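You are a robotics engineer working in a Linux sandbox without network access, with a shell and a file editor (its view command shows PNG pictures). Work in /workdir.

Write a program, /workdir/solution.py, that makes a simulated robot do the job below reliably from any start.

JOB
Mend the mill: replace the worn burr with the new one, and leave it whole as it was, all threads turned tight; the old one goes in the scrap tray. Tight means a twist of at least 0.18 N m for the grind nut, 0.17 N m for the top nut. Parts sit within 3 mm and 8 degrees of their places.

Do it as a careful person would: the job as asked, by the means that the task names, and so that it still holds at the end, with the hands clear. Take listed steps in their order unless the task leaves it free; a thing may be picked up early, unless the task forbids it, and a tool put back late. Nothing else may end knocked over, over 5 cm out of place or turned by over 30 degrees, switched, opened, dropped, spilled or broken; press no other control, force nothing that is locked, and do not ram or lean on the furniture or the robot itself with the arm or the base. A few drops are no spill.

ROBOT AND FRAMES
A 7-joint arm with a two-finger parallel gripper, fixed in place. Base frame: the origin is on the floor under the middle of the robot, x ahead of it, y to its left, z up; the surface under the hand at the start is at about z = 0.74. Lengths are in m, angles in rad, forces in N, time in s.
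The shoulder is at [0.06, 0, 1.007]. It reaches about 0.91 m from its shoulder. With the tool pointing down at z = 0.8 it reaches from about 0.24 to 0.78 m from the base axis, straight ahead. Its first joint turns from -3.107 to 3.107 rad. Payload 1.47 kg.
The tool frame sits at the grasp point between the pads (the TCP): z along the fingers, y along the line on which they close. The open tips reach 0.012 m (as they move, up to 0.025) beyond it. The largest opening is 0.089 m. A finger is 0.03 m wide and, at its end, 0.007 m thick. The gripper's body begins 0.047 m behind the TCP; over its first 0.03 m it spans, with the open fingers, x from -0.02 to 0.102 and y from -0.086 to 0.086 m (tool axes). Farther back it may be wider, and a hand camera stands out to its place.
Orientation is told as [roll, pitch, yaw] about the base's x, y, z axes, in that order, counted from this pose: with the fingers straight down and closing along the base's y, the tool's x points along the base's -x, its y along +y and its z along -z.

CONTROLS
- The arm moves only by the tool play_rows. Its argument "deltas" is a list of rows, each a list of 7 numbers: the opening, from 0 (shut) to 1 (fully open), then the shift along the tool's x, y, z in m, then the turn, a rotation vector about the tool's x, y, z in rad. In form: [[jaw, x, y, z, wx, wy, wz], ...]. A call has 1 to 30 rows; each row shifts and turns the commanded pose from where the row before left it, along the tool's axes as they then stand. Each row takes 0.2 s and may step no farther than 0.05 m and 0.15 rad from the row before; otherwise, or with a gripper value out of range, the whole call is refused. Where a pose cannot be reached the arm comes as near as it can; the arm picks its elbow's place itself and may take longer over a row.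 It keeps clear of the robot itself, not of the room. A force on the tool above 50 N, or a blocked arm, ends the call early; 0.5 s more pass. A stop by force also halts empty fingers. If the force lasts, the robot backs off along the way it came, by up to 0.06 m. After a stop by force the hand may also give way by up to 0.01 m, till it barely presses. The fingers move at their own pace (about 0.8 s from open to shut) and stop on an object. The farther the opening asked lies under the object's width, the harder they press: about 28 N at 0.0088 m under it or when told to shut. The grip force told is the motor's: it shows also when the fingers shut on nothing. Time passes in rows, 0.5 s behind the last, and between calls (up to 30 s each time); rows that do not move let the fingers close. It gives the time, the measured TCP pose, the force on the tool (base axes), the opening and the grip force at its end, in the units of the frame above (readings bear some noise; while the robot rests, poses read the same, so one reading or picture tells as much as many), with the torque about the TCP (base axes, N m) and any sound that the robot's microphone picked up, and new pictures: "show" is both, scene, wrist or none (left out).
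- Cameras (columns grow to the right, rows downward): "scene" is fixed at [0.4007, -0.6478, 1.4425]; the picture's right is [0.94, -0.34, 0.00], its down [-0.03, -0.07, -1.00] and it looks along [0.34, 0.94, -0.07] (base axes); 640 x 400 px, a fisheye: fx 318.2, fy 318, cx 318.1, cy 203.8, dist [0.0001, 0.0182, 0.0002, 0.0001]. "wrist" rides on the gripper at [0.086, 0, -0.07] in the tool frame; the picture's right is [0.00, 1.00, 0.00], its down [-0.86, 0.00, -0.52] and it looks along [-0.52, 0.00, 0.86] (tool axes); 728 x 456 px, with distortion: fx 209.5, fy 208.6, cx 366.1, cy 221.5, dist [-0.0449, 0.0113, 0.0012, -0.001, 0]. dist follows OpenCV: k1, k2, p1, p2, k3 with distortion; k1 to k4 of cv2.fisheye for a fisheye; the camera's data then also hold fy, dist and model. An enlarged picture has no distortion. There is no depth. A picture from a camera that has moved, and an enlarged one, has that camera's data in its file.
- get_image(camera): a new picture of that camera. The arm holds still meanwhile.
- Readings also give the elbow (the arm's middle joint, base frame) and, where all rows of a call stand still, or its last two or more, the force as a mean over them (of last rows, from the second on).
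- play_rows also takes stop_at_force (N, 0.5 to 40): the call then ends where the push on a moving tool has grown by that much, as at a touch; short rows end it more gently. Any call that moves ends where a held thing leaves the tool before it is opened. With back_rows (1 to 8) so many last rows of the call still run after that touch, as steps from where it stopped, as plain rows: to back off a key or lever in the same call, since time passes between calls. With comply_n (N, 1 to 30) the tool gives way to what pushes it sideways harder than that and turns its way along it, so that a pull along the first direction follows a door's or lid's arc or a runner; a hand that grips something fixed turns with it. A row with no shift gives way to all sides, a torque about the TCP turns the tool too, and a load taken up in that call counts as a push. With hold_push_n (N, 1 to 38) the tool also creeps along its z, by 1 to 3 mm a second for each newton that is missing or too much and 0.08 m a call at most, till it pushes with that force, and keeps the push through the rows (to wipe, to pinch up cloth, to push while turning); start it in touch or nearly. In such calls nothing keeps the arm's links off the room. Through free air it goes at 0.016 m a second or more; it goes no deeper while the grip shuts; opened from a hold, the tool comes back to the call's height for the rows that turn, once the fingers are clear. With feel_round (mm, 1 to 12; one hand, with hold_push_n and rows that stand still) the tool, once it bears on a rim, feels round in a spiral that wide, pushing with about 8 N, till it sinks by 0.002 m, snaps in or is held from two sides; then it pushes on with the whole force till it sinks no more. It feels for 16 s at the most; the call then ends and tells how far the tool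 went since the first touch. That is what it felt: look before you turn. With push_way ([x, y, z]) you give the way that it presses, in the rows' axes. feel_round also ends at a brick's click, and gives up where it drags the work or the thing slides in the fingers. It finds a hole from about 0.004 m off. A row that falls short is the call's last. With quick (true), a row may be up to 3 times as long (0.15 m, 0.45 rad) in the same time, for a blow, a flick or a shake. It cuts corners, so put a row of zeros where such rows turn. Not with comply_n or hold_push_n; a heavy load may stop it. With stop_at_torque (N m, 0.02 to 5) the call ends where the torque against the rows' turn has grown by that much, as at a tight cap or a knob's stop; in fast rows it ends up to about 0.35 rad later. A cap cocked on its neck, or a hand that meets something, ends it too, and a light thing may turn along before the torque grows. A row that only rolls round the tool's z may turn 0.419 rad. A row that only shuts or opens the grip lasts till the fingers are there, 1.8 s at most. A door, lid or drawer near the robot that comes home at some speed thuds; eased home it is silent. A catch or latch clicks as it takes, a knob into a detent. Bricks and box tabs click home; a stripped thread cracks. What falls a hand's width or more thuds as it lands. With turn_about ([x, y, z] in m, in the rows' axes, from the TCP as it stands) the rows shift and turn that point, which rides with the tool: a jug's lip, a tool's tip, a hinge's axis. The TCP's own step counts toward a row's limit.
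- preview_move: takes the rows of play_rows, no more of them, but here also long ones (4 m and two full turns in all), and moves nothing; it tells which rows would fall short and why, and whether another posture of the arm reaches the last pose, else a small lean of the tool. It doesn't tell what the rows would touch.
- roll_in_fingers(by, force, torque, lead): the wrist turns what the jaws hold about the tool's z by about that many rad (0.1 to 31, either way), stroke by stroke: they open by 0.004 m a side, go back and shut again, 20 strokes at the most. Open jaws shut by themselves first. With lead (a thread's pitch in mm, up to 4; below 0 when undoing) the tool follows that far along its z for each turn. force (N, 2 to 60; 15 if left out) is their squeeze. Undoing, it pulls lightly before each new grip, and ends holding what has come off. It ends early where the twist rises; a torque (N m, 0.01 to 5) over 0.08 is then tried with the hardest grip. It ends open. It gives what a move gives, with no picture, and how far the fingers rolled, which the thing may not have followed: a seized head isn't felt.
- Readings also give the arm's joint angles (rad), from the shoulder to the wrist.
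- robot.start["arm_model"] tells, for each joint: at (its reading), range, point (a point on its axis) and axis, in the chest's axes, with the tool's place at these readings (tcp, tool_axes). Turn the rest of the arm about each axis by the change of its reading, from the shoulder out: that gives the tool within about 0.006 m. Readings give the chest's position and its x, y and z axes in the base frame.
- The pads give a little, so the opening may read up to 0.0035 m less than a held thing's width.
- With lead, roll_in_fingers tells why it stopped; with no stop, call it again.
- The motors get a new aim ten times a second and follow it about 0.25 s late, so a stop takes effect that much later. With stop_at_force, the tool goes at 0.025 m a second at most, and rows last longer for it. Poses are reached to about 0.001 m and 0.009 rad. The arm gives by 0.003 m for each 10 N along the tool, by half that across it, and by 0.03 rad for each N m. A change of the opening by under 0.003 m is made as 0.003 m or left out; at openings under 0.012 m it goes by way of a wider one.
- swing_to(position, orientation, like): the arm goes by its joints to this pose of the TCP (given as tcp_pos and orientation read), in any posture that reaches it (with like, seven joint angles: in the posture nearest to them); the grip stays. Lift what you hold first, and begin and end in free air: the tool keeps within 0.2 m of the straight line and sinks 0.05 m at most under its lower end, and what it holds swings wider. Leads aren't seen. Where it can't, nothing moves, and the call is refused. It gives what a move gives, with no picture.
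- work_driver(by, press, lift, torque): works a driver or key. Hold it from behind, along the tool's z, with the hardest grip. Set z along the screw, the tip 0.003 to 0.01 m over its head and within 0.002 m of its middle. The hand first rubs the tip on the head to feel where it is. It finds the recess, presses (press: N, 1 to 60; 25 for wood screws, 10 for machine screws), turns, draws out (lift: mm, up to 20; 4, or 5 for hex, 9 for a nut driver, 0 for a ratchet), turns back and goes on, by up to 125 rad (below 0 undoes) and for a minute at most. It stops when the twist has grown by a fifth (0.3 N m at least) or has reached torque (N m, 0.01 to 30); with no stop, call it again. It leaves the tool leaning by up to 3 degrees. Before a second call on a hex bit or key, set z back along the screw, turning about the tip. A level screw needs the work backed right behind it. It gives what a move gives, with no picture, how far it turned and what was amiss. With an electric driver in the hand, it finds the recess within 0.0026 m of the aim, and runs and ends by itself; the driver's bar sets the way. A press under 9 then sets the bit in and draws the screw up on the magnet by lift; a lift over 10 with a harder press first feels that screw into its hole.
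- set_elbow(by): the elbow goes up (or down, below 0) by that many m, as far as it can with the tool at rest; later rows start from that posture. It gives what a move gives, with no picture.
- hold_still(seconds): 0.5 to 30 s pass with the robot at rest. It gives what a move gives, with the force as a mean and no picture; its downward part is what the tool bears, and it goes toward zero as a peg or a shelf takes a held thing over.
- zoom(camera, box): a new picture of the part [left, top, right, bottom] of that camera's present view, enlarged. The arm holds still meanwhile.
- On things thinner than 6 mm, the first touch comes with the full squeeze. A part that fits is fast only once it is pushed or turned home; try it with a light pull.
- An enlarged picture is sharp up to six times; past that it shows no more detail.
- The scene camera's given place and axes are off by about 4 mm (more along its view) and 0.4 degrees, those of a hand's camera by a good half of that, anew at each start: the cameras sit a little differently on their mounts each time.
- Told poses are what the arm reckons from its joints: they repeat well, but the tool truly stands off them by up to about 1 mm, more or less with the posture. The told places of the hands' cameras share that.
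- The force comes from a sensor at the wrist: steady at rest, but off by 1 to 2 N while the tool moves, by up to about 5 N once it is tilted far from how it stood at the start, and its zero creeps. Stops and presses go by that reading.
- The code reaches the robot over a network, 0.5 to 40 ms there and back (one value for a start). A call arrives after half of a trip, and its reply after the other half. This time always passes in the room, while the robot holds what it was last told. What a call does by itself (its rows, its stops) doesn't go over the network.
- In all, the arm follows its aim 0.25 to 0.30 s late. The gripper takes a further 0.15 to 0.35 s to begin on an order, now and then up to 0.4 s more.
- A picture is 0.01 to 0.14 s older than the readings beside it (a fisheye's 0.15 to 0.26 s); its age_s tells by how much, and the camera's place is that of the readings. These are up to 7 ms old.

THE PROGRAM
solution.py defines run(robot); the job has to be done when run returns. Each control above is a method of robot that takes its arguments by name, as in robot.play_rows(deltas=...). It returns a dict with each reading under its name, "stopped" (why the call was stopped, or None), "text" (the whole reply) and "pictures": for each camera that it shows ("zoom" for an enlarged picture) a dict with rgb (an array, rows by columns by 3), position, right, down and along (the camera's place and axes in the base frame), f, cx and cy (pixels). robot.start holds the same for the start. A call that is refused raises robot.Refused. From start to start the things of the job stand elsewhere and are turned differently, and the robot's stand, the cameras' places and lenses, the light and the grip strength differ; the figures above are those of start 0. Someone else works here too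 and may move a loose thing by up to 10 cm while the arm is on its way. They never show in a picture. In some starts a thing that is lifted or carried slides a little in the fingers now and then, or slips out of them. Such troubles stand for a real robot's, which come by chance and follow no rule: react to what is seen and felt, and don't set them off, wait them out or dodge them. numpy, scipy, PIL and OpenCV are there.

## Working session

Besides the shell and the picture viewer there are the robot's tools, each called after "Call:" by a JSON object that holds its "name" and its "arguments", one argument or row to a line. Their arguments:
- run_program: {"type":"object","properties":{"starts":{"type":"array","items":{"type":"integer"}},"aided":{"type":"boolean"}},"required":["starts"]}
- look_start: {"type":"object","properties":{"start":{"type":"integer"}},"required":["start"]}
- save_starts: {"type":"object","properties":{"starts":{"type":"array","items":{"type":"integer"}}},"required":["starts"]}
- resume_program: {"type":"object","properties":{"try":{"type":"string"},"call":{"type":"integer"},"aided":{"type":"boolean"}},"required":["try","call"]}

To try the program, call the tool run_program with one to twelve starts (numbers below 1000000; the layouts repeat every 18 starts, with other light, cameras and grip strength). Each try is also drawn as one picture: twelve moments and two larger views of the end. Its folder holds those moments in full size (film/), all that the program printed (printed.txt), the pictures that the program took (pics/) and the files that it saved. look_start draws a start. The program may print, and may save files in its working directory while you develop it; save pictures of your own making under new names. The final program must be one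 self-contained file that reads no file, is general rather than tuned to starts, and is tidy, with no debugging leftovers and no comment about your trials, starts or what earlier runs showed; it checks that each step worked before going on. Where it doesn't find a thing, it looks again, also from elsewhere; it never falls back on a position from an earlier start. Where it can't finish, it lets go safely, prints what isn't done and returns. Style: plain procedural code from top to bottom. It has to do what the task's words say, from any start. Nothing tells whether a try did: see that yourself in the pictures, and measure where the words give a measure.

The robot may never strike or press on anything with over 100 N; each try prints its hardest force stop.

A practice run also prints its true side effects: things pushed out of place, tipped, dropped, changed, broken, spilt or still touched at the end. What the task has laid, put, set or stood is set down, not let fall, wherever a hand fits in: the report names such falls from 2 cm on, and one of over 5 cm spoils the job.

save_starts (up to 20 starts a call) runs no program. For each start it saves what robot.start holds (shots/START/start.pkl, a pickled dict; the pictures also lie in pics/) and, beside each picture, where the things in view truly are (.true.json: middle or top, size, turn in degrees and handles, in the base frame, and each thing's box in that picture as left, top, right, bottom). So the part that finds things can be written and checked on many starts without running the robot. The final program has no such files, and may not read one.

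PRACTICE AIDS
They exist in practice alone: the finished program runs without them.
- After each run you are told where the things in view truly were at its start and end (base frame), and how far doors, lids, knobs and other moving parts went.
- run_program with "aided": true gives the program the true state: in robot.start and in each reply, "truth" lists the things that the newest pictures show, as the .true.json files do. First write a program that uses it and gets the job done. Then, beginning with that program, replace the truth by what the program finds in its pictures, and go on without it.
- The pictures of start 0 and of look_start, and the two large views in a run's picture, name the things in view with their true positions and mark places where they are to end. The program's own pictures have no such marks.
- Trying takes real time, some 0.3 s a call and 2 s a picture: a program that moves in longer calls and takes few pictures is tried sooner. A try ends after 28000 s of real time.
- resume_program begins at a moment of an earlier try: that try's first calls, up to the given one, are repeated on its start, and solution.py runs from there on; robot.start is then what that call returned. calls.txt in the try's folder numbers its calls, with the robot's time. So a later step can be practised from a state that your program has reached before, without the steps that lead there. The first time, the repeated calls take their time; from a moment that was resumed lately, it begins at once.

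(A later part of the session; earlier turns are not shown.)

```bash
cd /workdir/src; cat a_head.py b_see.py
```

```text
"""Mend the coffee mill: strip its shaft, swap the burr and build the mill up again.

Everything is found with the wrist camera: roughly by its colours, then exactly by
its edges. Poses are 4 x 4 matrices in the base frame. The frame of a part has its
origin in the middle of its underside, on the axis of its hole, with z up.
"""
from types import SimpleNamespace

import cv2
import numpy as np
from numpy.linalg import inv, norm
from scipy.ndimage import gaussian_filter, gaussian_filter1d, map_coordinates
from scipy.optimize import least_squares, minimize
from scipy.spatial.transform import Rotation

TABLE = 0.74
RIM = TABLE + 0.125         # the hopper's rim
SHAFT_TOP = TABLE + 0.182
HOVER = TABLE + 0.29        # height of the empty hand between two places
CARRY = TABLE + 0.20        # height of a held part's underside between two places
SHOULDER = np.array([0.06, 0, 1.007])
REACH = 0.635               # of the wrist from the shoulder, with a margin
FULL_OPENING = 0.089
STROKE = 4.1                # the turn that the wrist gives a nut with one grip
DRAG = 0.15                 # how far the top nut drags the crank round as it is run down
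PROBES = 0.0007 * np.array([[0, 0], [1, 0], [-1, 0], [0, 1], [0, -1], [2, 0], [-2, 0],
                            [1, 1], [-1, -1], [1, -1], [-1, 1], [3, 0], [-3, 0]])
DOWN = np.diag([1.0, -1.0, -1.0, 1.0])

state = SimpleNamespace()


class Failed(Exception):
    """A step cannot be done."""


class Slipped(Exception):
    """The held part has left the fingers."""


# ---------------------------------------------------------------- geometry

def motion(shift=(0, 0, 0), turn=(0, 0, 0)):
    matrix = np.eye(4)
    matrix[:3, :3] = Rotation.from_rotvec(turn).as_matrix()
    matrix[:3, 3] = shift
    return matrix


def level(xy, z, yaw=0.0):
    return motion([xy[0], xy[1], z], [0, 0, yaw])


def raised(pose, by):
    return motion([0, 0, by]) @ pose


def turned(pose, turn, pivot):
    """The pose turned by a rotation vector about a point, both in the base frame."""
    return motion(pivot, turn) @ motion(-np.asarray(pivot)) @ pose


def transform(pose, points):
    return np.asarray(points) @ pose[:3, :3].T + pose[:3, 3]


def wrap(angle):
    return (angle + np.pi) % (2 * np.pi) - np.pi


def heading(angle):
    return np.array([np.cos(angle), np.sin(angle)])


def yaw_of(pose):
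    return np.arctan2(pose[1, 0], pose[0, 0])


def xy_of(pose):
    return pose[:2, 3].copy()


def azimuth(xy):
    return np.arctan2(xy[1] - SHOULDER[1], xy[0] - SHOULDER[0])


def ring(radius, z, count=16, x=0.0):
    """Points of a level circle, each followed by its outward normal."""
    angles = np.arange(count) * 2 * np.pi / count
    normals = np.stack([np.cos(angles), np.sin(angles), 0 * angles], axis=1)
    return np.hstack([normals * radius + [x, 0, z], normals])


def rails(x0, x1, y, z, count=12):
    """Points of two level lines along x, at +y and -y, with their outward normals."""
    return np.array([[x, side * y, z, 0, side, 0]
                     for side in (1, -1) for x in np.linspace(x0, x1, count)])


def ends(x, y, z, count=4):
    """Points of two level lines across x, at +x and -x, with their outward normals."""
    return rails(-y, y, x, z, count)[:, [1, 0, 2, 4, 3, 5]]


def lathe(*profile, x=0.0):
    """Corners of a convex piece that is round about z, from its radii at some heights."""
    return np.vstack([ring(radius, z, 20, x)[:, :3] for radius, z in profile])


def block(x0, x1, y, z0, z1):
    return np.array([[x, side * y, z] for x in (x0, x1) for side in (1, -1) for z in (z0, z1)])


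# ---------------------------------------------------------------- the things
# look: colours that points show (weight above 0) or do not show (below 0).
# edges: outlines for the exact fit. seat: height of the underside on the mill.
# hold: height of the TCP over the underside. thread: rise of a nut till it is free.
# twist: the torque that a nut must have. step: one small turn while it is tightened.

MILL_LOOK = [("light", 0.8, ring(0.053, 0, 48)), ("light", -0.8, ring(0.060, 0, 48)),
             ("grey", 0.2, ring(0.045, 0)), ("dark", 0.3, ring(0.068, -0.04, 24)),
             ("wood", 0.4, ring(0.15, -0.125, 24)), ("brass", 0.2, ring(0.008, 0.04, 8))]
RIM_EDGES = ring(0.057, 0, 120)
PINS_LOOK = [("pale", 1, np.vstack([ring(0.001, 0.010, 4, x) for x in (-0.066, 0.066)])),
             ("dark", 1, np.vstack([ring(0.006, 0.006, 8, x) for x in (-0.066, 0.066)])),
             ("dark", 1, np.vstack([rails(x, 1.7 * x, 0.008, 0.006) for x in (-0.03, 0.03)]))]
PIN_EDGES = np.vstack([ring(0.003, 0.0095, 24, x) for x in (-0.066, 0.066)])
ARM_LOOK = [("brown", 1, ring(0.006, 0.026, 8, 0.086)), ("red", -1, ring(0.006, 0.026, 8, 0.086)),
            ("pale", 1, rails(0.025, 0.065, 0.003, 0.005))]
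ARM_EDGES = rails(0.022, 0.068, 0.007, 0.005, 20)

MILL_PIECES = [block(-0.078, 0.078, 0.078, -0.125, -0.112), block(-0.067, 0.067, 0.067, -0.112, -0.04),
               block(-0.012, 0.012, 0.086, -0.1, -0.078), block(-0.076, 0.076, 0.012, -0.01, 0),
               lathe((0.05, -0.04), (0.063, 0))]
BURR_PIECES = [lathe((0.017, 0), (0.017, 0.002), (0.0105, 0.015)),
               lathe((0.0105, 0.015), (0.0105, 0.034))]

TRAY = SimpleNamespace(
    name="scrap tray", symmetry=2, body={"red": [block(-0.055, 0.055, 0.045, 0, 0.024)]},
    look=[("red", 1, np.vstack([rails(-0.045, 0.045, 0.037, 0.008), ends(0.047, 0.03, 0.008, 8)])),
          ("red", -1, np.vstack([rails(-0.06, 0.06, 0.054, 0.008), ends(0.064, 0.05, 0.008, 8)]))])
TOP_NUT = SimpleNamespace(
    name="top nut", width=0.025, bore=0.0038, seat=TABLE + 0.171, hold=0.026, symmetry=0,
    pitch=0.001, thread=0.006, twist=0.17, step=0.33,
    body={"brass": [lathe((0.0125, 0), (0.0125, 0.011), (0.009, 0.017), (0.003, 0.019))]},
    look=[("brass", 1, np.vstack([ring(0.004, 0.010, 6), ring(0.009, 0.010)])),
          ("brass", -0.8, ring(0.017, 0.008)), ("grey", -0.4, ring(0.02, 0.004))],
    edges=ring(0.009, 0.017, 72))
CRANK = SimpleNamespace(
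    name="crank", width=0.022, bore=0.0037, seat=TABLE + 0.159, hold=0.0255, symmetry=1, thread=0,
    body={"grey": [lathe((0.011, 0), (0.011, 0.012)), block(0, 0.093, 0.007, 0, 0.005)],
          "rust": [lathe((0.005, 0.006), (0.013, 0.022), (0.010, 0.031), (0.003, 0.036), x=0.086)]},
    look=[("grey", 0.6, np.vstack([ring(0.008, 0.010, 12), rails(0.015, 0.065, 0.003, 0.005)])),
          ("brown", 0.4, ring(0.005, 0.024, 8, 0.086)),
          ("grey", -1, np.vstack([ring(0.017, 0.008)[3:-2], rails(0.025, 0.07, 0.013, 0.005)]))],
    edges=np.vstack([ring(0.011, 0.012, 48), ring(0.0037, 0.012, 24), ARM_EDGES]))
GRIND_NUT = SimpleNamespace(
    name="grind nut", width=0.036, bore=0.0053, seat=TABLE + 0.143, hold=0.0255, symmetry=0,
    pitch=0.0015, thread=0.009, twist=0.18, step=0.11,
    body={"brass": [lathe((0.018, 0), (0.018, 0.012))]},
    look=[("brass", 1, np.vstack([ring(0.010, 0.010), ring(0.015, 0.009)])),
          ("brass", -0.8, ring(0.024, 0.006)), ("grey", -0.4, ring(0.026, 0.004))],
    edges=np.vstack([ring(0.018, 0.012, 60), ring(0.00533, 0.012, 36)]))
BRIDGE = SimpleNamespace(
    name="bridge", width=0.022, bore=0.0055, seat=RIM, hold=0.0255, symmetry=2, thread=0,
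    body={"grey": [lathe((0.011, 0), (0.011, 0.018)), block(-0.075, 0.075, 0.011, 0, 0.005)]},
    look=[("grey", 0.8, rails(-0.071, 0.071, 0.007, 0.005, 16)), ("dark", 0.2, ring(0.005, 0.016)),
          ("grey", -0.6, rails(-0.07, 0.07, 0.018, 0.004)), ("grey", -0.4, ends(0.081, 0.008, 0.004))],
    edges=np.vstack([ring(0.011, 0.018, 36), ring(0.0055, 0.018, 36), ends(0.075, 0.008, 0.005, 8),
                     rails(0.022, 0.072, 0.011, 0.005), rails(-0.072, -0.03, 0.011, 0.005)]))
NEW_BURR = SimpleNamespace(
    name="new burr", width=0.021, bore=0.0055, seat=TABLE + 0.091, hold=0.049, symmetry=0, thread=0,
    body={"grey": BURR_PIECES},
    look=[("grey", 0.7, ring(0.013, 0.004)), ("pale", 0.3, ring(0.008, 0.034, 8)),
          ("grey", -1, ring(0.025, 0.010))],
    edges=np.vstack([ring(0.0105, 0.034, 60), ring(0.00545, 0.034, 36)]))
WORN_BURR = SimpleNamespace(**{
    **vars(NEW_BURR), "name": "worn burr", "body": {"rust": BURR_PIECES},
    "look": [("rust", 1, np.vstack([ring(0.013, 0.004), ring(0.008, 0.020, 8)])),
             ("rust", -1, ring(0.025, 0.010))]})
PARTS = [TOP_NUT, CRANK, GRIND_NUT, BRIDGE, WORN_BURR, NEW_BURR]


# ---------------------------------------------------------------- seeing

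def view_of(picture):
    """A picture with its lens and the pose that is told for its camera."""
    camera = np.eye(4)
    camera[:3, :3] = Rotation.from_matrix(
        np.transpose([picture["right"], picture["down"], picture["along"]])).as_matrix()
    camera[:3, 3] = picture["position"]
    return SimpleNamespace(
        camera=camera, dist=picture.get("dist"), colours=None,
        focal=np.array([picture["f"], picture.get("fy", picture["f"])]),
        centre=np.array([picture["cx"], picture["cy"]]),
        rgb=cv2.GaussianBlur(np.asarray(picture["rgb"], np.float32), (0, 0), 0.7))


def eye_of(view):
    """The camera's pose, corrected for the way it sits on its mount."""
    return view.camera @ state.mount


def project(view, points):
    """Pixels of points; those outside the lens's field land far off the picture."""
    local = transform(inv(eye_of(view)), points)
    x, y = (np.clip(local[..., k] / np.maximum(local[..., 2], 1e-4), -4, 4) for k in (0, 1))
    if view.dist is not None:
        k1, k2, p1, p2 = view.dist[:4]
        r2 = np.minimum(x * x + y * y, 6)
        gain = 1 + k1 * r2 + k2 * r2 * r2
        x, y = (x * gain + 2 * p1 * x * y + p2 * (r2 + 2 * x * x),
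                y * gain + 2 * p2 * x * y + p1 * (r2 + 2 * y * y))
    return np.stack([x, y], axis=-1) * view.focal + view.centre


def sample(image, pixels, mode="constant"):
    return map_coordinates(image, [pixels[..., 1], pixels[..., 0]], order=1, mode=mode)


def ramp(values, low, high):
    return np.clip((values - low) / (high - low), 0, 1)


def colours(view):
    """Maps from 0 to 1 of the colours that matter, judged against the table's wood."""
    if view.colours is None:
        red, green, blue = np.log(view.rgb + 12).transpose(2, 0, 1)
        tones = np.stack([green - red, blue - red, (red + green + blue) / 3])
        warm = (abs(tones[0] + 0.25) < 0.2) & (abs(tones[1] + 0.7) < 0.35) & (tones[2] > 3.8)
        wood = np.median(tones[:, warm] if warm.any() else tones.reshape(3, -1), axis=1)
        green, blue, light = tones - wood[:, None, None]
        grey = ramp(blue, 0.24, 0.36) * ramp(green, -0.05, 0.05)
        dark = grey * ramp(light, -0.35, -0.65)
        red = ramp(green, -0.32, -0.45)
        brown = ramp(green, -0.06, -0.14)
        rust = ramp(green - 0.35 * blue, -0.02, -0.045) * ramp(light, -0.1, -0.3) * (1 - red)
        brass = ramp(blue, -0.10, -0.28) * ramp(green, -0.3, -0.18)
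        view.colours = dict(grey=grey, dark=dark, pale=grey - dark, red=red, brown=brown,
                            rust=rust, brass=brass, light=np.clip(light, -1.2, 0),
                            wood=1 - np.max([grey, brown, brass], axis=0))
    return view.colours


def match(views, look, around, z, half, yaws=(0.0,), cell=0.002):
    """Where within half of around a thing standing at height z looks most like look.

    Returns the pose and its score (about 1 for a full match), a mean over the views.
    """
    margin = int(max(norm(points[:, :2], axis=1).max() for _, _, points in look) / cell) + 2
    size = 2 * int(half / cell) + 1
    axis = (np.arange(size + 2 * margin) - margin - size // 2) * cell
    x, y = np.meshgrid(around[0] + axis, around[1] + axis, indexing="ij")
    scores = np.zeros((len(yaws), size, size), np.float32)
    for colour, weight, points in look:
        for height in np.unique(points[:, 2]):
            plane = np.stack([x, y, np.full_like(x, z + height)], axis=-1)
            layer = np.mean([sample(colours(view)[colour], project(view, plane))
                             for view in views], axis=0) * weight / len(points)
            for score, yaw in zip(scores, yaws):
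                shifts = transform(level((0, 0), 0, yaw), points[points[:, 2] == height, :3])
                for i, j in np.round(shifts[:, :2] / cell).astype(int) + margin:
                    score += layer[i:i + size, j:j + size]
    smooth = scores + gaussian_filter(scores, 2, mode=("wrap", "nearest", "nearest"))
    k, i, j = np.unravel_index(smooth.argmax(), scores.shape)
    return level(around + axis[[i + margin, j + margin]], z, yaws[k]), float(scores[k, i, j])


def find_edges(view, points, normals, reach, darkening):
    """The strongest edge within reach of each point along its normal, and its contrast.

    With darkening, only edges count that get darker along the normal.
    """
    offsets = np.linspace(-reach, reach, 33)
    pixels = project(view, points[:, None] + normals[:, None] * offsets[:, None])
    profile = np.stack([sample(view.rgb[..., k], pixels, "nearest") for k in range(3)], axis=-1)
    slope = gaussian_filter1d(profile, 1.5, axis=1, order=1, mode="nearest")
    slope = -slope.sum(axis=-1) if darkening else norm(slope, axis=-1)
    peak = np.clip(slope.argmax(axis=1), 1, 31)
    rows = np.arange(len(points))
    before, top, after = (slope[rows, peak + k] for k in (-1, 0, 1))
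    fraction = np.clip(0.5 * (before - after) / np.minimum(before - 2 * top + after, -1e-6), -1, 1)
    step = profile[rows, np.minimum(peak + 6, 32)] - profile[rows, np.maximum(peak - 6, 0)]
    contrast = norm(step, axis=1) / (norm(profile[rows, peak], axis=1) + 30)
    seen = ((pixels > 1) & (pixels < np.array(view.rgb.shape[1::-1]) - 2)).all(axis=(1, 2))
    found = points + normals * (offsets[peak] + fraction * reach / 16)[:, None]
    return found, contrast * seen * (abs(peak - 16) < 15)


def fit(view, edges, start, slack, reach=0.003, darkening=False):
    """Move a pose from start till its edges lie on those of the picture.

    slack is how far it may well be off: three shifts and three turns in its own axes.
    Returns the pose and the share of the edges that the picture bears out.
    """
    eye = eye_of(view)[:3, 3]
    pixel = norm(start[:3, 3] - eye) / view.focal[0]
    change = np.zeros(6)

    def moved(change):
        return start @ motion(*np.split(change * slack, 2))

    def misfit(change):
        return (planes * (transform(moved(change), edges[:, :3]) - eye)).sum(axis=1)

    def residuals(change):
        return np.concatenate([weights * np.arcsinh(misfit(change) / scale), change])

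    for width in (reach, reach / 2, reach / 4, reach / 4):
        width = max(width, 4 * pixel)
        pose = moved(change)
        normals = edges[:, 3:] @ pose[:3, :3].T
        found, contrast = find_edges(view, transform(pose, edges[:, :3]), normals, width, darkening)
        planes = np.cross(found - eye, np.cross(pose[:3, 2], normals))
        planes /= norm(planes, axis=1, keepdims=True)
        scale = width / 10
        weights = ramp(contrast, 0.02, 0.1)
        for _ in range(4):
            change = least_squares(residuals, change, method="lm", max_nfev=20).x
            weights = ramp(contrast, 0.02, 0.1) / np.hypot(1, (misfit(change) / scale / 2) ** 2)
    close = abs(misfit(change)) < max(0.00015, 0.7 * pixel)
    return moved(change), float(np.mean(close & (contrast > 0.04)))


def best_fit(view, edges, starts, slack):
    return max((fit(view, edges, start, slack) for start in starts), key=lambda found: found[1])


def look():
    """A whole picture from the wrist. Where it shows bare table is kept in mind."""
    view = view_of(state.robot.get_image(camera="wrist")["pictures"]["wrist"])
    state.surveys.append(SimpleNamespace(**{
        **vars(view), "rgb": None, "colours": {"wood": colours(view)["wood"]}}))
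    return view


def zoom(pose, edges, margin):
    """An enlarged picture, with the arm at rest, of edges that are expected at pose."""
    note(state.robot.hold_still(seconds=0.5))
    lens = SimpleNamespace(**{**vars(state.lens), "camera": measured() @ state.lens.camera})
    points = transform(pose, edges[:, :3])
    pixels = project(lens, points[:, None] + ring(margin, 0, 8)[:, :3]).reshape(-1, 2)
    size = np.array(lens.rgb.shape[1::-1])
    low, high = np.clip(pixels.min(axis=0), 0, size), np.clip(pixels.max(axis=0), 0, size)
    half = np.maximum((high - low) / 2, 38)
    middle = np.clip((low + high) / 2, half, size - half)
    box = [int(value) for value in (*(middle - half), *(middle + half))]
    return view_of(state.robot.zoom(camera="wrist", box=box)["pictures"]["zoom"])


def bare(points, views):
    """For each point, whether some view sees the bare table through it."""
    return np.any([sample(colours(view)["wood"], project(view, points)) > 0.5
                   for view in views], axis=0)
```

```bash
cd /workdir/src; cat b_stray.py c_move.py
```

```text
CROSS=cv2.getStructuringElement(cv2.MORPH_CROSS,(3,3)); EW=2; FW=100


def pieces_of(thing):
    return [piece for pieces in thing.body.values() for piece in pieces]


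def corners_of(thing, pose):
    return transform(pose, np.vstack(pieces_of(thing)))


def middle_of(thing):
    corners = corners_of(thing, np.eye(4))
    return (corners.min(axis=0) + corners.max(axis=0)) / 2


def resting(thing, pose, z):
    """The pose, raised or lowered till the thing's lowest point is at height z."""
    return raised(pose, z - corners_of(thing, pose)[:, 2].min())


def silhouette(view, pose, pieces):
    mask = np.zeros(view.rgb.shape[:2], np.uint8)
    for corners in pieces:
        pixels = 16 * project(view, transform(pose, corners))
        cv2.fillConvexPoly(mask, cv2.convexHull(pixels.astype(np.int32)), 1, shift=4)
    return mask


def clues(view, part, shrink=1):
    """A view that keeps only the part's colours, and nothing where other things may show them."""
    hidden = silhouette(view, state.mill, MILL_PIECES)
    if "grey" not in part.body:
        hidden &= 1 - silhouette(view, state.mill, [lathe((0.057, 0))])
    for other in PARTS:
        if other is not part:
            hidden |= silhouette(view, other.pose, pieces_of(other))
    clear = 1 - cv2.dilate(hidden, np.ones((5, 5))).astype(np.float32)
    maps = {colour: colours(view)[colour] * clear for colour in part.body}
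    maps = {name: cv2.resize(image, None, fx=1 / shrink, fy=1 / shrink, interpolation=cv2.INTER_AREA)
            for name, image in {**maps, "clear": clear, "edge": np.log(view.rgb + 12)}.items()}
    maps["edge"] = ramp(norm(np.gradient(maps["edge"], axis=(0, 1)), axis=(0, 3)), 0.03, 0.16) - 0.3
    return SimpleNamespace(camera=view.camera, dist=view.dist, focal=view.focal / shrink,
                           centre=(view.centre + 0.5) / shrink - 0.5, colours=maps, rgb=maps["clear"])


def blurred(view, width):
    maps = {name: cv2.GaussianBlur(image, (0, 0), width) for name, image in view.colours.items()}
    return SimpleNamespace(**{**vars(view), "colours": maps})


def agreement(views, part, pose):
    """How many more of the pixels that the part would cover have its colours than have not."""
    total = 0.0
    for view in views:
        covered = 0
        for colour, pieces in part.body.items():
            mask = silhouette(view, pose, pieces)
            total += view.colours[colour][mask > 0].sum()
            covered |= mask
        total -= 0.4 * view.colours["clear"][covered > 0].sum()
        outline = covered - cv2.erode(covered, CROSS)
        from_above = transform(inv(pose), eye_of(view)[:3, 3])[2] > 0
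        face = part.edges if from_above else ring(part.bore, 0, 24)
        total += EW * view.colours["edge"][outline > 0].sum()
        total += FW * sample(view.colours["edge"], project(view, transform(pose, face[:, :3]))).mean()
    return total


def fit_body(views, part, start, rounds):
    """Shift and turn a pose till the part's silhouettes agree best with the views."""
    pivot = transform(start, middle_of(part))

    def moved(change):
        return motion(0.005 * change[:3]) @ turned(start, 0.25 * change[3:], pivot)

    found = minimize(lambda change: -agreement(views, part, moved(change)), np.zeros(6),
                     method="Nelder-Mead",
                     options=dict(maxfev=rounds, initial_simplex=np.eye(7, 6) - 1 / 7))
    return moved(found.x)


def find_attitude(views, part, spot, floor):
    """The pose of a part that lies anyhow near spot, and how well it stands out there."""
    views = [clues(view, part, 3) for view in views]
    soft = [blurred(view, 4) for view in views]
    poses = [resting(part, level(spot, 0, yaw) @ motion(turn=[roll, 0, 0]) @ motion(-middle_of(part)), floor)
             for roll in (np.arange(6) * np.pi / 3 if part.symmetry else np.arange(5) * np.pi / 4)
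             for yaw in np.arange(24 if part.symmetry or 0 < roll < np.pi else 1) * np.pi / 12]
    for stage, keep, rounds in ((soft, 24, 80), (views, 8, 200), (views, 4, 300)):
        poses.sort(key=lambda pose: -agreement(stage, part, pose))
        poses = [fit_body(stage, part, pose, rounds) for pose in poses[:keep]]
    pose = max(poses, key=lambda pose: agreement(views, part, pose))
    shown = unclear = 0
    for view in views:
        inside = silhouette(view, pose, pieces_of(part))
        around = cv2.dilate(inside, np.ones((15, 15))) - inside
        coloured = sum(view.colours[colour] for colour in part.body)
        shown += coloured[inside > 0].sum()
        unclear += view.colours["clear"][inside > 0].sum() + coloured[around > 0].sum() + 30
    return pose, shown / unclear

# ---------------------------------------------------------------- moving
# The hand's yaw is the way its camera side faces. state.aim is the commanded pose,
# state.held the part in the fingers and state.grip that part's pose in the hand.

def measured():
    pose = motion(state.reading["tcp_pos"])
    pose[:3, :3] = Rotation.from_euler("xyz", state.reading["orientation"]).as_matrix()
    return pose @ motion(turn=[0, np.pi, 0])


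def note(reading):
    """Keep the robot's newest reading, and notice if the held part is gone."""
    state.reading = reading
    part = state.held
    if part and state.opening == 0 and reading["finger_gap"] < 0.012:
        state.aim = measured()
        part.pose = state.aim @ state.grip
        let_go()
        raise Slipped(f"the {part.name} slipped out of the fingers")


def lean_and_yaw(hand):
    """The hand's lean from straight down, as a rotation vector, and its yaw."""
    axis = np.cross([0, 0, -1], hand[:3, 2])
    lean = axis / max(norm(axis), 1e-9) * np.arctan2(norm(axis), -hand[2, 2])
    return lean, yaw_of(motion(turn=-lean) @ hand)


def stretch(hand):
    """How far the arm has to reach from its shoulder for this pose."""
    wrist = hand[:3, 3] - 0.247 * hand[:3, 2] - SHOULDER
    return np.hypot(wrist @ hand[:3, 2], norm(np.cross(wrist, hand[:3, 2])) - 0.076)


def outward(xy, angle):
    """The rotation vector that swings the fingers away from the robot."""
    return angle * np.array([np.sin(azimuth(xy)), -np.cos(azimuth(xy)), 0])


def within_reach(hand, pivot):
    """The pose, leant outward about pivot as far as the arm needs to get there."""
    for angle in np.arange(0, 0.8, 0.02):
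        leant = turned(hand, outward(pivot, angle), pivot)
        if stretch(leant) < REACH:
            break
    return leant


def play(poses, openings, **stops):
    """Go through the poses, one row each. Returns whether the call was cut short."""
    rows, aim = [], state.aim
    for pose, opening in zip(poses, np.broadcast_to(openings, len(poses))):
        step = inv(aim) @ pose
        # The robot takes rows to four decimals; what is left over goes into the next row.
        row = np.round([*step[:3, 3], *Rotation.from_matrix(step[:3, :3]).as_rotvec()], 4)
        aim = aim @ motion(row[:3], row[3:])
        rows.append([float(opening / FULL_OPENING), *row.tolist()])
        state.opening = opening
    note(state.robot.play_rows(deltas=rows, **stops))
    stopped = bool(state.reading["stopped"])
    if stopped and "stop_at_force" in stops:
        way = aim[:3, 3] - state.aim[:3, 3]
        share = (measured() - state.aim)[:3, 3] @ way / max(way @ way, 1e-12)
        aim = motion(share * way) @ state.aim
    elif stopped:
        aim = measured()
    if norm((aim - measured())[:3, 3]) > 0.006:
        aim, stopped = measured(), True
    state.aim = aim
    return stopped


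def move(target, opening=None, step=0.04, **stops):
    """Go straight to target, turning the way the wrist allows. Returns whether it stopped short."""
    start = state.aim
    (lean0, yaw0), (lean1, yaw1) = lean_and_yaw(start), lean_and_yaw(target)
    wrist = state.reading["joint angles"][6] + wrap(azimuth(xy_of(target)) - azimuth(xy_of(start)))
    turn = wrap(yaw1 - yaw0)
    if abs(turn) > 0.3:
        turn = wrist - wrap(wrist - turn)
    shift = (target - start)[:3, 3]
    count = int(max(norm(shift) / step, np.hypot(turn, norm(lean1 - lean0)) / 0.14)) + 1
    poses = [motion(start[:3, 3] + share * shift, lean0 + share * (lean1 - lean0))
             @ motion(turn=[0, 0, yaw0 + share * turn]) @ DOWN
             for share in np.arange(1, count + 1) / count]
    opening = state.opening if opening is None else opening
    return any(play(poses[k:k + 30], opening, **stops) for k in range(0, count, 30))


def swing(hand):
    """Take this pose with the elbow up and the wrist unwound. Returns whether that was allowed."""
    bearing = azimuth(xy_of(hand))
    angles = Rotation.from_matrix((hand @ motion(turn=[0, np.pi, 0]))[:3, :3]).as_euler("xyz")
    like = [bearing, 0, 0, 1.5, 0, 1.5, wrap(bearing - lean_and_yaw(hand)[1])]
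    try:
        note(state.robot.swing_to(position=hand[:3, 3].tolist(), orientation=angles.tolist(),
                                  like=[float(angle) for angle in like]))
    except state.robot.Refused:
        return False
    state.aim = measured() if state.reading["stopped"] else hand
    return not state.reading["stopped"]


def fly(hand, opening=None):
    """Rise to the height of this pose, then go across to it; gently with a part in the hand."""
    step = 0.02 if state.held else 0.04
    rise = hand[2, 3] - state.aim[2, 3]
    if rise > 0.005:
        above = raised(state.aim, rise)
        move(within_reach(above, above[:3, 3]), step=step)
    move(within_reach(hand, hand[:3, 3]), opening, step)
    if state.reading["stopped"]:
        raise Failed("the arm was stopped on its way")


def hover(xy, yaw, opening=FULL_OPENING, height=HOVER):
    """Bring the empty hand high over a place."""
    fly(level(xy, height, yaw) @ DOWN, opening)
    swing(state.aim)


def carry(xy, yaw):
    """Bring the held part upright over a place, clear above the mill."""
    fly(level(xy, CARRY, yaw) @ inv(state.grip))


def rolls(start, angle, sink=0.0, step=0.41):
    """Poses that roll the hand about its own axis, clockwise as seen from above."""
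    count = int(abs(angle) / step - 1e-6) + 1
    return [start @ motion([0, 0, sink * k / count], [0, 0, angle * k / count])
            for k in range(1, count + 1)]


def let_go():
    """Open the fingers a little and draw them back from the held part."""
    part, state.held = state.held, None
    play([state.aim], part.width + 0.014)
    move(state.aim @ motion([0, 0, -0.045]), step=0.02)
```

```bash
cd /workdir/src; cat d_job.py
```

```text
# ---------------------------------------------------------------- finding the mill

def on_axis(z, yaw):
    return level(xy_of(state.mill), z, yaw)


def off_axis(pose):
    return norm(xy_of(pose) - xy_of(state.mill))


def wrist_yaw(wrist):
    """The hand's yaw over the mill with the wrist joint at this angle."""
    return azimuth(xy_of(state.mill)) - wrist


def fit_rim(view, start, reach=0.004):
    return fit(view, RIM_EDGES, start, [0.005, 0.005, 0.005, 1e-4, 1e-4, 1e-6], reach, True)


def find_mill():
    """Look over the table, further and further to the sides, till the hopper shows."""
    ahead = azimuth(xy_of(state.aim))
    for side in (0, 0.7, -0.7, 1.4, -1.4, 2.1, -2.1):
        way = heading(ahead + side)
        spot = SHOULDER[:2] + 0.45 * way
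        lookout = level(spot, TABLE + 0.43, ahead + side) @ DOWN
        if not swing(turned(lookout, outward(spot, 0.35), lookout[:3, 3])):
            continue
        guess, score = match([look()], MILL_LOOK, spot + 0.1 * way, RIM, 0.5, cell=0.003)
        if score > 0.8:
            rim, support = fit_rim(zoom(guess, RIM_EDGES, 0.02), guess, 0.006)
            if support > 0.45:
                state.mill = level(xy_of(rim), RIM)
                return True
    return False


def calibrate(sightings):
    """Find how the camera sits on its mount: the rim is at one place from every side."""
    def mount(values):
        return motion(values[2:5] * 0.003, values[5:] * 0.004)

    def misfit(values):
        rim = [*(xy_of(state.mill) + values[:2] * 0.001), RIM]
        return np.concatenate([(transform(camera @ mount(values), seen) - rim) / 0.0003
                               for camera, seen in sightings] + [values[2:]])

    solution = least_squares(misfit, np.zeros(8))
    if len(sightings) < 3 or abs(solution.fun[:-6]).max() > 5:
        return False
    state.mount = mount(solution.x)
    state.mill = level(xy_of(state.mill) + solution.x[:2] * 0.001, RIM)
    return True


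def study_mill():
    """See the mill and the table round it from four sides. Returns whether all was clear."""
    wide, close, sightings = [], [], []
    for wrist in (-2.3, -0.77, 0.77, 2.3):
        hover(xy_of(state.mill), wrist_yaw(wrist))
        wide.append(look())
        guess, _ = match(wide[-1:], MILL_LOOK, xy_of(state.mill), RIM, 0.13)
        close.append(zoom(guess, RIM_EDGES, 0.04))
        rim, support = fit_rim(close[-1], guess)
        if support > 0.5:
            sightings.append((close[-1].camera, transform(inv(eye_of(close[-1])), rim[:3, 3])))
            state.mill = level(xy_of(rim), RIM)
    if not calibrate(sightings) or not measure_mill_yaw(close, np.arange(0, np.pi, 0.01)):
        return False
    state.crank_angle = crank_angle(close)
    if state.crank_angle is None:
        return False
    for part in PARTS:
        part.pose = home_of(part)
    for thing in (TRAY, NEW_BURR):
        thing.pose, _ = match(wide, thing.look, xy_of(state.mill), TABLE, 0.45,
                              yaws_of(thing)[::4], 0.003)
    return True


def home_of(part):
    """The pose of a part on the whole mill."""
    return on_axis(part.seat, yaw_of(state.mill) + (state.crank_angle if part is CRANK else 0))


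def measure_mill_yaw(views, yaws):
    """Update the mill's yaw from the two pins that carry the bridge, if they show."""
    rough, score = match(views, PINS_LOOK, xy_of(state.mill), RIM, 0, yaws, 0.0007)
    if score > 1.3:
        slack = [0.002, 0.002, 0.002, 1e-4, 1e-4, 0.03]
        fits = [fit(view, np.vstack([RIM_EDGES, PIN_EDGES]), rough, slack, 0.002, True)[0]
                for view in views]
        state.mill = state.mill @ motion(turn=[0, 0, np.median(
            [yaw_of(inv(state.mill) @ pose) for pose in fits])])
    return score > 1.3


def mill_in_place():
    """Measure the mill from where the hand is. If it has moved, follow it and return False."""
    rim, support = fit_rim(zoom(state.mill, RIM_EDGES, 0.02), state.mill)
    if support > 0.3 and off_axis(rim) < 0.003:
        state.mill = level(xy_of(rim), RIM, yaw_of(state.mill))
        return True
    before = state.mill
    for side in (1.2, -1.2):
        go_over(xy_of(state.mill), wrist_yaw(side / 3))
        guess, _ = match([look()], MILL_LOOK, xy_of(state.mill), RIM, 0.13)
        view = zoom(guess, RIM_EDGES, 0.02)
        rim, support = fit_rim(view, guess)
        if support > 0.3:
            state.mill = level(xy_of(rim), RIM, yaw_of(state.mill))
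            measure_mill_yaw([view], yaw_of(state.mill) + np.arange(-0.8, 0.8, 0.01))
    for part in PARTS:
        if norm(xy_of(part.pose) - xy_of(before)) < 0.01:
            part.pose = state.mill @ inv(before) @ part.pose
    return False


def crank_angle(views):
    """The angle from the mill's x axis to the arm of the crank on its shaft, or None."""
    rough, score = match(views, ARM_LOOK, xy_of(state.mill), CRANK.seat, 0,
                         np.arange(0, 2 * np.pi, 0.02), 0.001)
    slack = [0.0005, 0.0005, 0.001, 1e-4, 0.01, 0.1]
    pose, support = max((fit(view, ARM_EDGES, rough, slack, 0.004) for view in views),
                        key=lambda found: found[1])
    return yaw_of(inv(state.mill) @ pose) if score > 1.0 and support > 0.4 else None


# ---------------------------------------------------------------- finding loose things

def go_over(xy, yaw, height=HOVER):
    """Bring the hand high over a place, whether it holds something or not."""
    if state.held:
        fly(level(xy, height, yaw) @ DOWN)
    else:
        hover(xy, yaw, height=height)


def yaws_of(thing):
    return np.arange(0, 2 * np.pi / thing.symmetry, 0.07) if thing.symmetry else [0.0]


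def sight(part, starts, slack):
    """The exact pose of a part that is near one of the starts, or None."""
    pose, support = best_fit(zoom(starts[0], part.edges, 0.014), part.edges, starts,
                             [*slack, 0.1 if part.symmetry else 1e-6])
    return pose if support > 0.45 else None


def sight_lying(part, expected):
    starts = [expected @ motion([x, y, 0]) for x in (0, -0.003, 0.003) for y in (0, -0.003, 0.003)]
    return sight(part, starts, [0.005, 0.005, 0.001, 0.005, 0.01])


def sight_on_shaft(part):
    """The pose of a part that is threaded on the shaft, at whatever height, or None."""
    turns = (0, -0.07, 0.07, -0.14, 0.14, -0.21, 0.21) if part.symmetry else (0,)
    starts = [on_axis(part.seat + rise, yaw_of(part.pose) + turn)
              for turn in turns for rise in (0, 0.005, 0.01)]
    pose = sight(part, starts, [0.0005, 0.0005, 0.004, 0.01, 0.03])
    return pose if pose is not None and off_axis(pose) < 0.004 else None


def sight_on_table(thing, spot):
    """The pose of a thing that stands upright on the table near spot, or None."""
    pose, score = match([look()], thing.look, spot, TABLE, 0.17, yaws_of(thing))
    if score < 0.6:
        return None
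    if thing.symmetry == 2 and abs(yaw_of(inv(thing.pose) @ pose)) > np.pi / 2:
        pose = pose @ motion(turn=[0, 0, np.pi])
    return pose if thing is TRAY else sight_lying(thing, pose)


def search_shaft(part):
    """Look for a part on the shaft, from one side after another. Returns whether it is there."""
    for side in (0, 0.8, -0.8):
        hover(xy_of(state.mill), shaft_yaw(part) + side, part.width + 0.014)
        mill_in_place()
        pose = sight_on_shaft(part)
        if pose is not None:
            part.pose = pose
            return True
    return False


def search_table(thing):
    """Find a thing on the table: first where it is thought to be, then round about."""
    last = xy_of(thing.pose)
    lookouts = [(last, side, HOVER) for side in (0, 1.6, -1.6)] + [
        (last + distance * heading(angle), 0, HOVER + 0.06)
        for distance in (0.2, 0.4) for angle in np.arange(6) * np.pi / 3]
    for spot, side, height in lookouts:
        distance = norm(spot - SHOULDER[:2])
        if not 0.2 < distance < 0.9:
            continue
        go_over(SHOULDER[:2] + np.clip(distance, 0.3, 0.68) * heading(azimuth(spot)),
                azimuth(spot) + side, height)
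        pose = sight_on_table(thing, spot)
        if pose is not None:
            thing.pose = pose
            return
    raise Failed(f"the {thing.name} was not found")


def free_spot(part):
    """A bare place within easy reach, near the mill but well clear of everything."""
    axis = np.arange(-0.6, 0.6, 0.01)
    spots = np.stack(np.meshgrid(axis, axis), axis=-1) + xy_of(state.mill)
    free = bare(np.dstack([spots, np.full(spots.shape[:2], TABLE)]), state.surveys)
    room = cv2.distanceTransform(free.astype(np.uint8), cv2.DIST_L2, 5) * 0.01
    for other in PARTS + [TRAY]:
        if other is not part:
            for point in transform(other.pose, other.look[0][2][:, :3]):
                room = np.minimum(room, norm(spots - point[:2], axis=-1))
    from_mill = norm(spots - xy_of(state.mill), axis=-1)
    from_robot = norm(spots - SHOULDER[:2], axis=-1)
    merit = np.minimum(room, 0.13) - 0.1 * from_mill
    merit[(from_mill < 0.24) | (from_robot < 0.3) | (from_robot > 0.6)] = -1
    best = np.unravel_index(merit.argmax(), merit.shape)
    if room[best] < 0.06:
        raise Failed(f"there is no room on the table for the {part.name}")
    return spots[best]


# ---------------------------------------------------------------- picking up and setting down

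def grip_of(part, turn=0.0, pitch=0.0):
    """The part's pose in the hand for a grip from above, pitched about the closing line."""
    return (motion([0, 0, 0.02], [0, pitch, 0])
            @ motion([0, 0, part.hold - 0.02 + 0.012 * abs(np.sin(pitch))])
            @ DOWN @ motion(turn=[0, 0, turn]))


def measure_grip():
    """Update how the held part sits in the fingers, where it may have slid."""
    slides = [(0, 0), (0, 0.004), (0, -0.004), (0, 0.008), (0.005, 0), (-0.005, 0)]
    starts = [state.aim @ motion([x, 0, z]) @ state.grip for x, z in slides]
    pose = sight(state.held, starts, [0.004, 0.004, 0.004, 0.02, 0.02])
    if pose is not None:
        state.grip = inv(measured()) @ pose
        state.held.pose = pose
    return pose is not None


def close_on(part, grip):
    """Shut the fingers. Returns whether they hold the part; if not, they draw back."""
    play([state.aim], 0)
    state.held, state.grip = part, grip
    if abs(state.reading["finger_gap"] - part.width) < 0.003 and measure_grip():
        return True
    let_go()
    return False


def hand_points(margin):
    """Points on the hand's body, in the tool frame, moved outward by margin."""
    x0, x1, y = -0.04 - margin, 0.102 + margin, 0.086 + margin
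    outline = [[x, side * y] for x in np.linspace(x0 + 0.02, x1, 7) for side in (1, -1)]
    outline += [[x, side] for x in (x0, x1) for side in np.linspace(-0.7 * y, 0.7 * y, 7)]
    return np.array([[*point, z] for point in outline for z in (margin / 2 - 0.047, -0.08)])


def allowed(hand):
    """Whether the arm reaches this pose with the hand's body clear of the table."""
    return stretch(hand) < REACH and transform(hand, hand_points(0))[:, 2].min() > TABLE + 0.012


def standing(part):
    return level(xy_of(part.pose), TABLE, yaw_of(part.pose))


def choose_grip(part):
    """Of the grips in reach of a part on the table, the one that leaves the hand most room."""
    turns = (0, np.pi) if part.symmetry else np.arange(24) * np.pi / 12
    choices = [(turn, pitch) for turn in turns for pitch in np.arange(-12, 13) * 0.05
               if allowed(standing(part) @ inv(grip_of(part, turn, pitch)))]
    if not choices:
        raise Failed(f"the {part.name} is out of reach")
    least = min(abs(pitch) for _, pitch in choices)
    grips = [grip_of(part, turn, pitch) for turn, pitch in choices if abs(pitch) < 1.5 * least + 0.01]
    hands = [standing(part) @ inv(grip) for grip in grips]
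    body = np.vstack([hand_points(margin) for margin in (-0.03, -0.015, 0, 0.015)])
    fingers = np.array([[x, side * (part.width / 2 + y), 0.02]
                        for x in (-0.012, 0, 0.012) for y in (0.012, 0.02) for side in (1, -1)])
    room = (bare(np.array([transform(hand, body) for hand in hands]), state.surveys).mean(axis=1)
            + 0.5 * bare(np.array([transform(hand, fingers) for hand in hands]),
                         state.surveys[-1:]).mean(axis=1))
    winding = np.array([abs(wrap(azimuth(xy_of(hand)) - yaw_of(hand))) for hand in hands])
    return grips[(room - 0.01 * winding).argmax()]


def pick_up(part):
    """Take a part from the table, watching it till the fingers are round it.

    Returns whether it is held, and upright in the hand.
    """
    grip = choose_grip(part)
    hand = standing(part) @ inv(grip)
    hover(xy_of(hand), lean_and_yaw(hand)[1], part.width + 0.02)
    above = raised(hand, 0.045)
    if move(within_reach(raised(above, 0.08), above[:3, 3])) or move(above):
        return False
    seen = sight_lying(part, part.pose)
    if seen is None:
        return False
    part.pose = seen
    hand = standing(part) @ inv(grip)
    move(raised(hand, 0.04))
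    move(hand, step=0.005, stop_at_force=5)
    if state.aim[2, 3] > hand[2, 3] + 0.003 or sight_lying(part, part.pose) is None:
        move(above, step=0.02)
        return False
    if not close_on(part, grip):
        return False
    move(raised(state.aim, 0.04), step=0.012)
    if grip[2, 2] > -0.9999:
        park(part)
    return state.held is part


def set_down(xy, z):
    """Carry the held part to a place, lower it till it touches, and let go."""
    part = state.held
    yaw = yaw_of(state.aim @ state.grip)
    if not part.symmetry:
        yaw += azimuth(xy) - lean_and_yaw(state.aim)[1]
    carry(xy, yaw)
    measure_grip()
    hand = within_reach(level(xy, z, yaw) @ inv(state.grip), [*xy, z])
    move(within_reach(raised(hand, 0.1), hand[:3, 3] + [0, 0, 0.1]), step=0.02)
    move(raised(hand, 0.03), step=0.02)
    move(raised(hand, -0.015), step=0.004, stop_at_force=3)
    part.pose = measured() @ state.grip
    let_go()


def park(part):
    """Set the held part down on a free spot of the table."""
    set_down(free_spot(part), TABLE)
    return True


def scrap(burr):
    """Stand the held burr in the scrap tray. Returns whether it is seen there afterwards."""
    search_table(TRAY)
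    set_down(xy_of(TRAY.pose), TABLE + 0.004)
    search_table(TRAY)
    _, score = match([look()], burr.look, xy_of(TRAY.pose), TABLE + 0.004, 0.025)
    return score > 0.35


# ---------------------------------------------------------------- taking parts off the shaft

def shaft_yaw(part):
    """The hand's yaw for taking a part off the shaft."""
    if part.thread:
        return wrist_yaw(STROKE / 2)
    if part is CRANK:
        return yaw_of(part.pose)
    return min((yaw_of(part.pose), yaw_of(part.pose) + np.pi),
               key=lambda yaw: abs(wrap(wrist_yaw(0) - yaw)))


def grip_on_shaft(part):
    """Come down round a part on the shaft and grip it. Returns whether it is held."""
    yaw = shaft_yaw(part)
    z = part.seat if part.pose[2, 3] < part.seat + 0.004 else part.pose[2, 3]
    grip = grip_of(part, yaw_of(part.pose) - yaw if part.symmetry else 0)
    high = max(SHAFT_TOP + 0.04, z + part.hold + 0.03)
    fly(on_axis(high, yaw) @ DOWN, part.width + 0.014)
    if not mill_in_place():
        return False
    state.idle = state.reading
    move(on_axis(high, yaw) @ DOWN)
    move(on_axis(z + part.hold, yaw) @ DOWN, step=0.005, stop_at_force=5)
    return state.aim[2, 3] < z + part.hold + 0.002 and close_on(part, grip)


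def regrip(nut, wrist):
    """Open, turn the wrist back to this angle and grip the nut anew."""
    turn = wrist - wrap(wrist_yaw(0) - yaw_of(state.aim))
    height = np.clip(nut.pose[2, 3], nut.seat, nut.seat + nut.thread + 0.002)
    play([state.aim], nut.width + 0.011)
    move(on_axis(height + nut.hold, yaw_of(state.aim)) @ DOWN)
    state.idle = state.reading
    poses = rolls(state.aim, turn)
    play(poses + poses[-1:], [state.opening] * len(poses) + [0])
    state.grip = grip_of(nut)


def comes_free():
    """Pull lightly, bit by bit; if the held nut resists, go back."""
    start = state.aim
    for rise in (0.002, 0.0035, 0.005):
        play([raised(start, rise)] * 3, 0)
        if state.reading["force"][2] < state.idle["force"][2] - 2.5:
            play([start], 0)
            return False
    return True


def unscrew(nut):
    """Turn the held nut up its thread. Returns whether it has come free."""
    for _ in range(20):
        play(rolls(state.aim, -STROKE, -nut.pitch * STROKE / (2 * np.pi)), 0)
        seen = measure_grip()
        if (not seen or nut.pose[2, 3] > nut.seat + nut.thread - 0.0015) and comes_free():
            return True
        regrip(nut, STROKE / 2)
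    return False


def lift_off():
    """Draw the held part up over the shaft's tip. Returns whether it came."""
    for _ in range(3):
        rise = SHAFT_TOP + 0.012 - (state.aim @ state.grip)[2, 3]
        if not move(raised(state.aim, max(rise, 0.002)), step=0.005, stop_at_force=5):
            return True
    return False


def take_off(part):
    """Take the uppermost part off the shaft. Returns whether it is held and clear."""
    if not grip_on_shaft(part):
        return False
    if (not part.thread or unscrew(part)) and lift_off():
        return True
    let_go()
    return False


def fetch(part):
    """Get a part into the fingers, from the shaft or from the table."""
    for _ in range(6):
        if off_axis(part.pose) < 0.05 and search_shaft(part):
            held = take_off(part)
        else:
            search_table(part)
            held = pick_up(part)
        if held:
            return
    raise Failed(f"the {part.name} could not be taken")


# ---------------------------------------------------------------- putting parts on the shaft

def feel_down(yaw, landing):
    """Lower the held part over the shaft; where it catches, try again a little to each side.

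    Returns whether it got down to the height of landing.
    """
    place, probe = on_axis(SHAFT_TOP + 0.003, yaw), 0
    while probe < len(PROBES):
        xy = xy_of(place) + state.aim[:2, :2] @ PROBES[probe]
        move(level(xy, place[2, 3], yaw) @ inv(state.grip))
        move(level(xy, landing - 0.004, yaw) @ inv(state.grip), step=0.0012, stop_at_force=4)
        reached = (measured() @ state.grip)[2, 3]
        if reached < landing + 0.002:
            return True
        probe += 1
        if reached < place[2, 3] - 0.006:
            place, probe = level(xy, reached + 0.003, yaw), 0
    return False


def put_on(part):
    """Bring the held part onto the shaft, down to its seat or to the start of its thread.

    Returns whether it got there.
    """
    for _ in range(3):
        if part.symmetry:
            yaw = yaw_of(home_of(part)) + (DRAG if part is CRANK else 0)
        else:
            hand_yaw = wrist_yaw(-STROKE / 2 if part.thread else 0)
            yaw = hand_yaw + yaw_of(DOWN @ state.grip)
        carry(xy_of(state.mill), yaw)
        if not mill_in_place():
            continue
        measure_grip()
        if feel_down(yaw, part.seat + part.thread):
            part.pose = measured() @ state.grip
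            return True
        lift_off()
    return False


def tighten(nut):
    """Turn on in steps till the twist has twice been well over what is asked.

    Returns whether it has.
    """
    regrip(nut, -STROKE / 2)
    firm = 0
    for _ in range(12):
        play(rolls(state.aim, nut.step), 0)
        firm += state.reading["torque"][2] - state.idle["torque"][2] > nut.twist + 0.05
        if firm == 2:
            return True
    return False


def start_thread(nut):
    """Press the held nut lightly and turn it about the shaft, however it sits in the fingers."""
    start, lead = raised(state.aim, -0.0015), nut.pitch * STROKE / (2 * np.pi)
    play([raised(turned(start, [0, 0, -STROKE * share], state.mill[:3, 3]), -lead * share)
          for share in np.linspace(0, 1, 30)], 0, stop_at_torque=0.15)
    measure_grip()


def run_down(nut):
    """Screw the held nut down to its seat. Returns whether it is tight there."""
    for _ in range(20):
        left = nut.pose[2, 3] - nut.seat
        sink = nut.pitch * STROKE / (2 * np.pi) + (0.001 if left > nut.thread - 0.001 else 0)
        regrip(nut, -STROKE / 2)
        stopped = play(rolls(state.aim, STROKE, sink, 0.41 if left > 0.002 else 0.2), 0,
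                       stop_at_torque=0.12)
        measure_grip()
        if stopped and nut.pose[2, 3] < nut.seat + 0.0015 and tighten(nut):
            return True
    return False


def seated(part):
    """Look whether a part sits on the mill where it belongs."""
    if not search_shaft(part):
        return False
    error = inv(home_of(part)) @ part.pose
    return norm(error[:3, 3]) < 0.004 and (part is not BRIDGE or abs(yaw_of(error)) < 0.1)


def refit(part):
    """Fit the held part to the mill. Returns whether it sits as it should."""
    if not put_on(part):
        park(part)
        return False
    tight = True
    if part.thread:
        start_thread(part)
        tight = run_down(part)
    let_go()
    return tight and seated(part)


def crank_error():
    """How far the crank is turned from the way it pointed at first."""
    for side in (0, 0.5, -0.5, 1.0):
        hover(xy_of(state.mill), yaw_of(home_of(CRANK)) + side)
        if mill_in_place():
            angle = crank_angle([zoom(state.mill, RIM_EDGES, 0.05)])
            if angle is not None:
                return wrap(angle - state.crank_angle)
    raise Failed("the crank is not seen on the mill")


def grip_top_nut():
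    if not any(search_shaft(TOP_NUT) and grip_on_shaft(TOP_NUT) for _ in range(4)):
        raise Failed("the top nut could not be gripped")


def nudge_crank(start, end):
    """Take the crank by its arm and turn it from one angle to another, counted from its place."""
    poses = [on_axis(CRANK.seat + 0.022, yaw_of(home_of(CRANK)) + angle)
             @ motion([0.047, 0, 0]) @ DOWN for angle in np.linspace(start, end, 8)]
    move(raised(poses[0], 0.05), 0.035)
    if not move(poses[0], step=0.005, stop_at_force=5):
        play(poses[:1], 0)
        play(poses, 0)
        play(poses[-1:], 0.035)


def point_crank():
    """While the top nut has dragged the crank askew, turn it back and tighten the nut anew."""
    for _ in range(6):
        error = crank_error()
        if abs(error) < 0.055:
            return
        nudge_crank(error, DRAG / 3)
        grip_top_nut()
        # A nut that has caught on the crank feels tight too early; a short turn back frees it.
        play(rolls(state.aim, -0.5), 0)
        tight = tighten(TOP_NUT) or run_down(TOP_NUT)
        let_go()
        if not tight:
            raise Failed("the top nut does not get tight")
    if abs(crank_error()) > 0.13:
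        raise Failed("the crank does not stay the way it pointed")


# ---------------------------------------------------------------- the job

def handle(part, step):
    """Fetch a part and do a step with it, over again if it slips or the step goes wrong."""
    for _ in range(5):
        try:
            fetch(part)
            if step(part):
                return
        except Slipped as slip:
            print(f"{slip}; looking for it")
    raise Failed(f"the {part.name} does not stay where it is put")


def withdraw():
    """Leave nothing in the fingers and take the hand up, clear of everything."""
    try:
        if state.held and off_axis(state.aim) < 0.01 and state.aim[2, 3] < CARRY:
            let_go()
        elif state.held:
            park(state.held)
        fly(raised(state.aim, max(HOVER - state.aim[2, 3], 0)), FULL_OPENING)
    except (Failed, Slipped, state.robot.Refused) as trouble:
        print(f"the hand could not withdraw: {trouble}")


def run(robot):
    state.robot, state.reading = robot, robot.start
    state.aim, state.opening, state.held = measured(), FULL_OPENING, None
    state.mount, state.surveys = np.eye(4), []
    state.lens = view_of(robot.start["pictures"]["wrist"])
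    state.lens.camera = inv(measured()) @ state.lens.camera
    steps = [(TOP_NUT, park), (CRANK, park), (GRIND_NUT, park), (BRIDGE, park), (WORN_BURR, scrap),
             (NEW_BURR, refit), (BRIDGE, refit), (GRIND_NUT, refit), (CRANK, refit), (TOP_NUT, refit)]
    try:
        if not any(find_mill() and study_mill() for _ in range(3)):
            raise Failed("the mill was not found")
        search_table(NEW_BURR)
        while steps:
            handle(*steps[0])
            steps.pop(0)
        point_crank()
        print("The mill is mended.")
    except (Failed, Slipped, robot.Refused) as trouble:
        print(f"Stopped: {trouble}.")
        for part, step in steps:
            print(f"Not done: {step.__name__} the {part.name}")
    withdraw()
```

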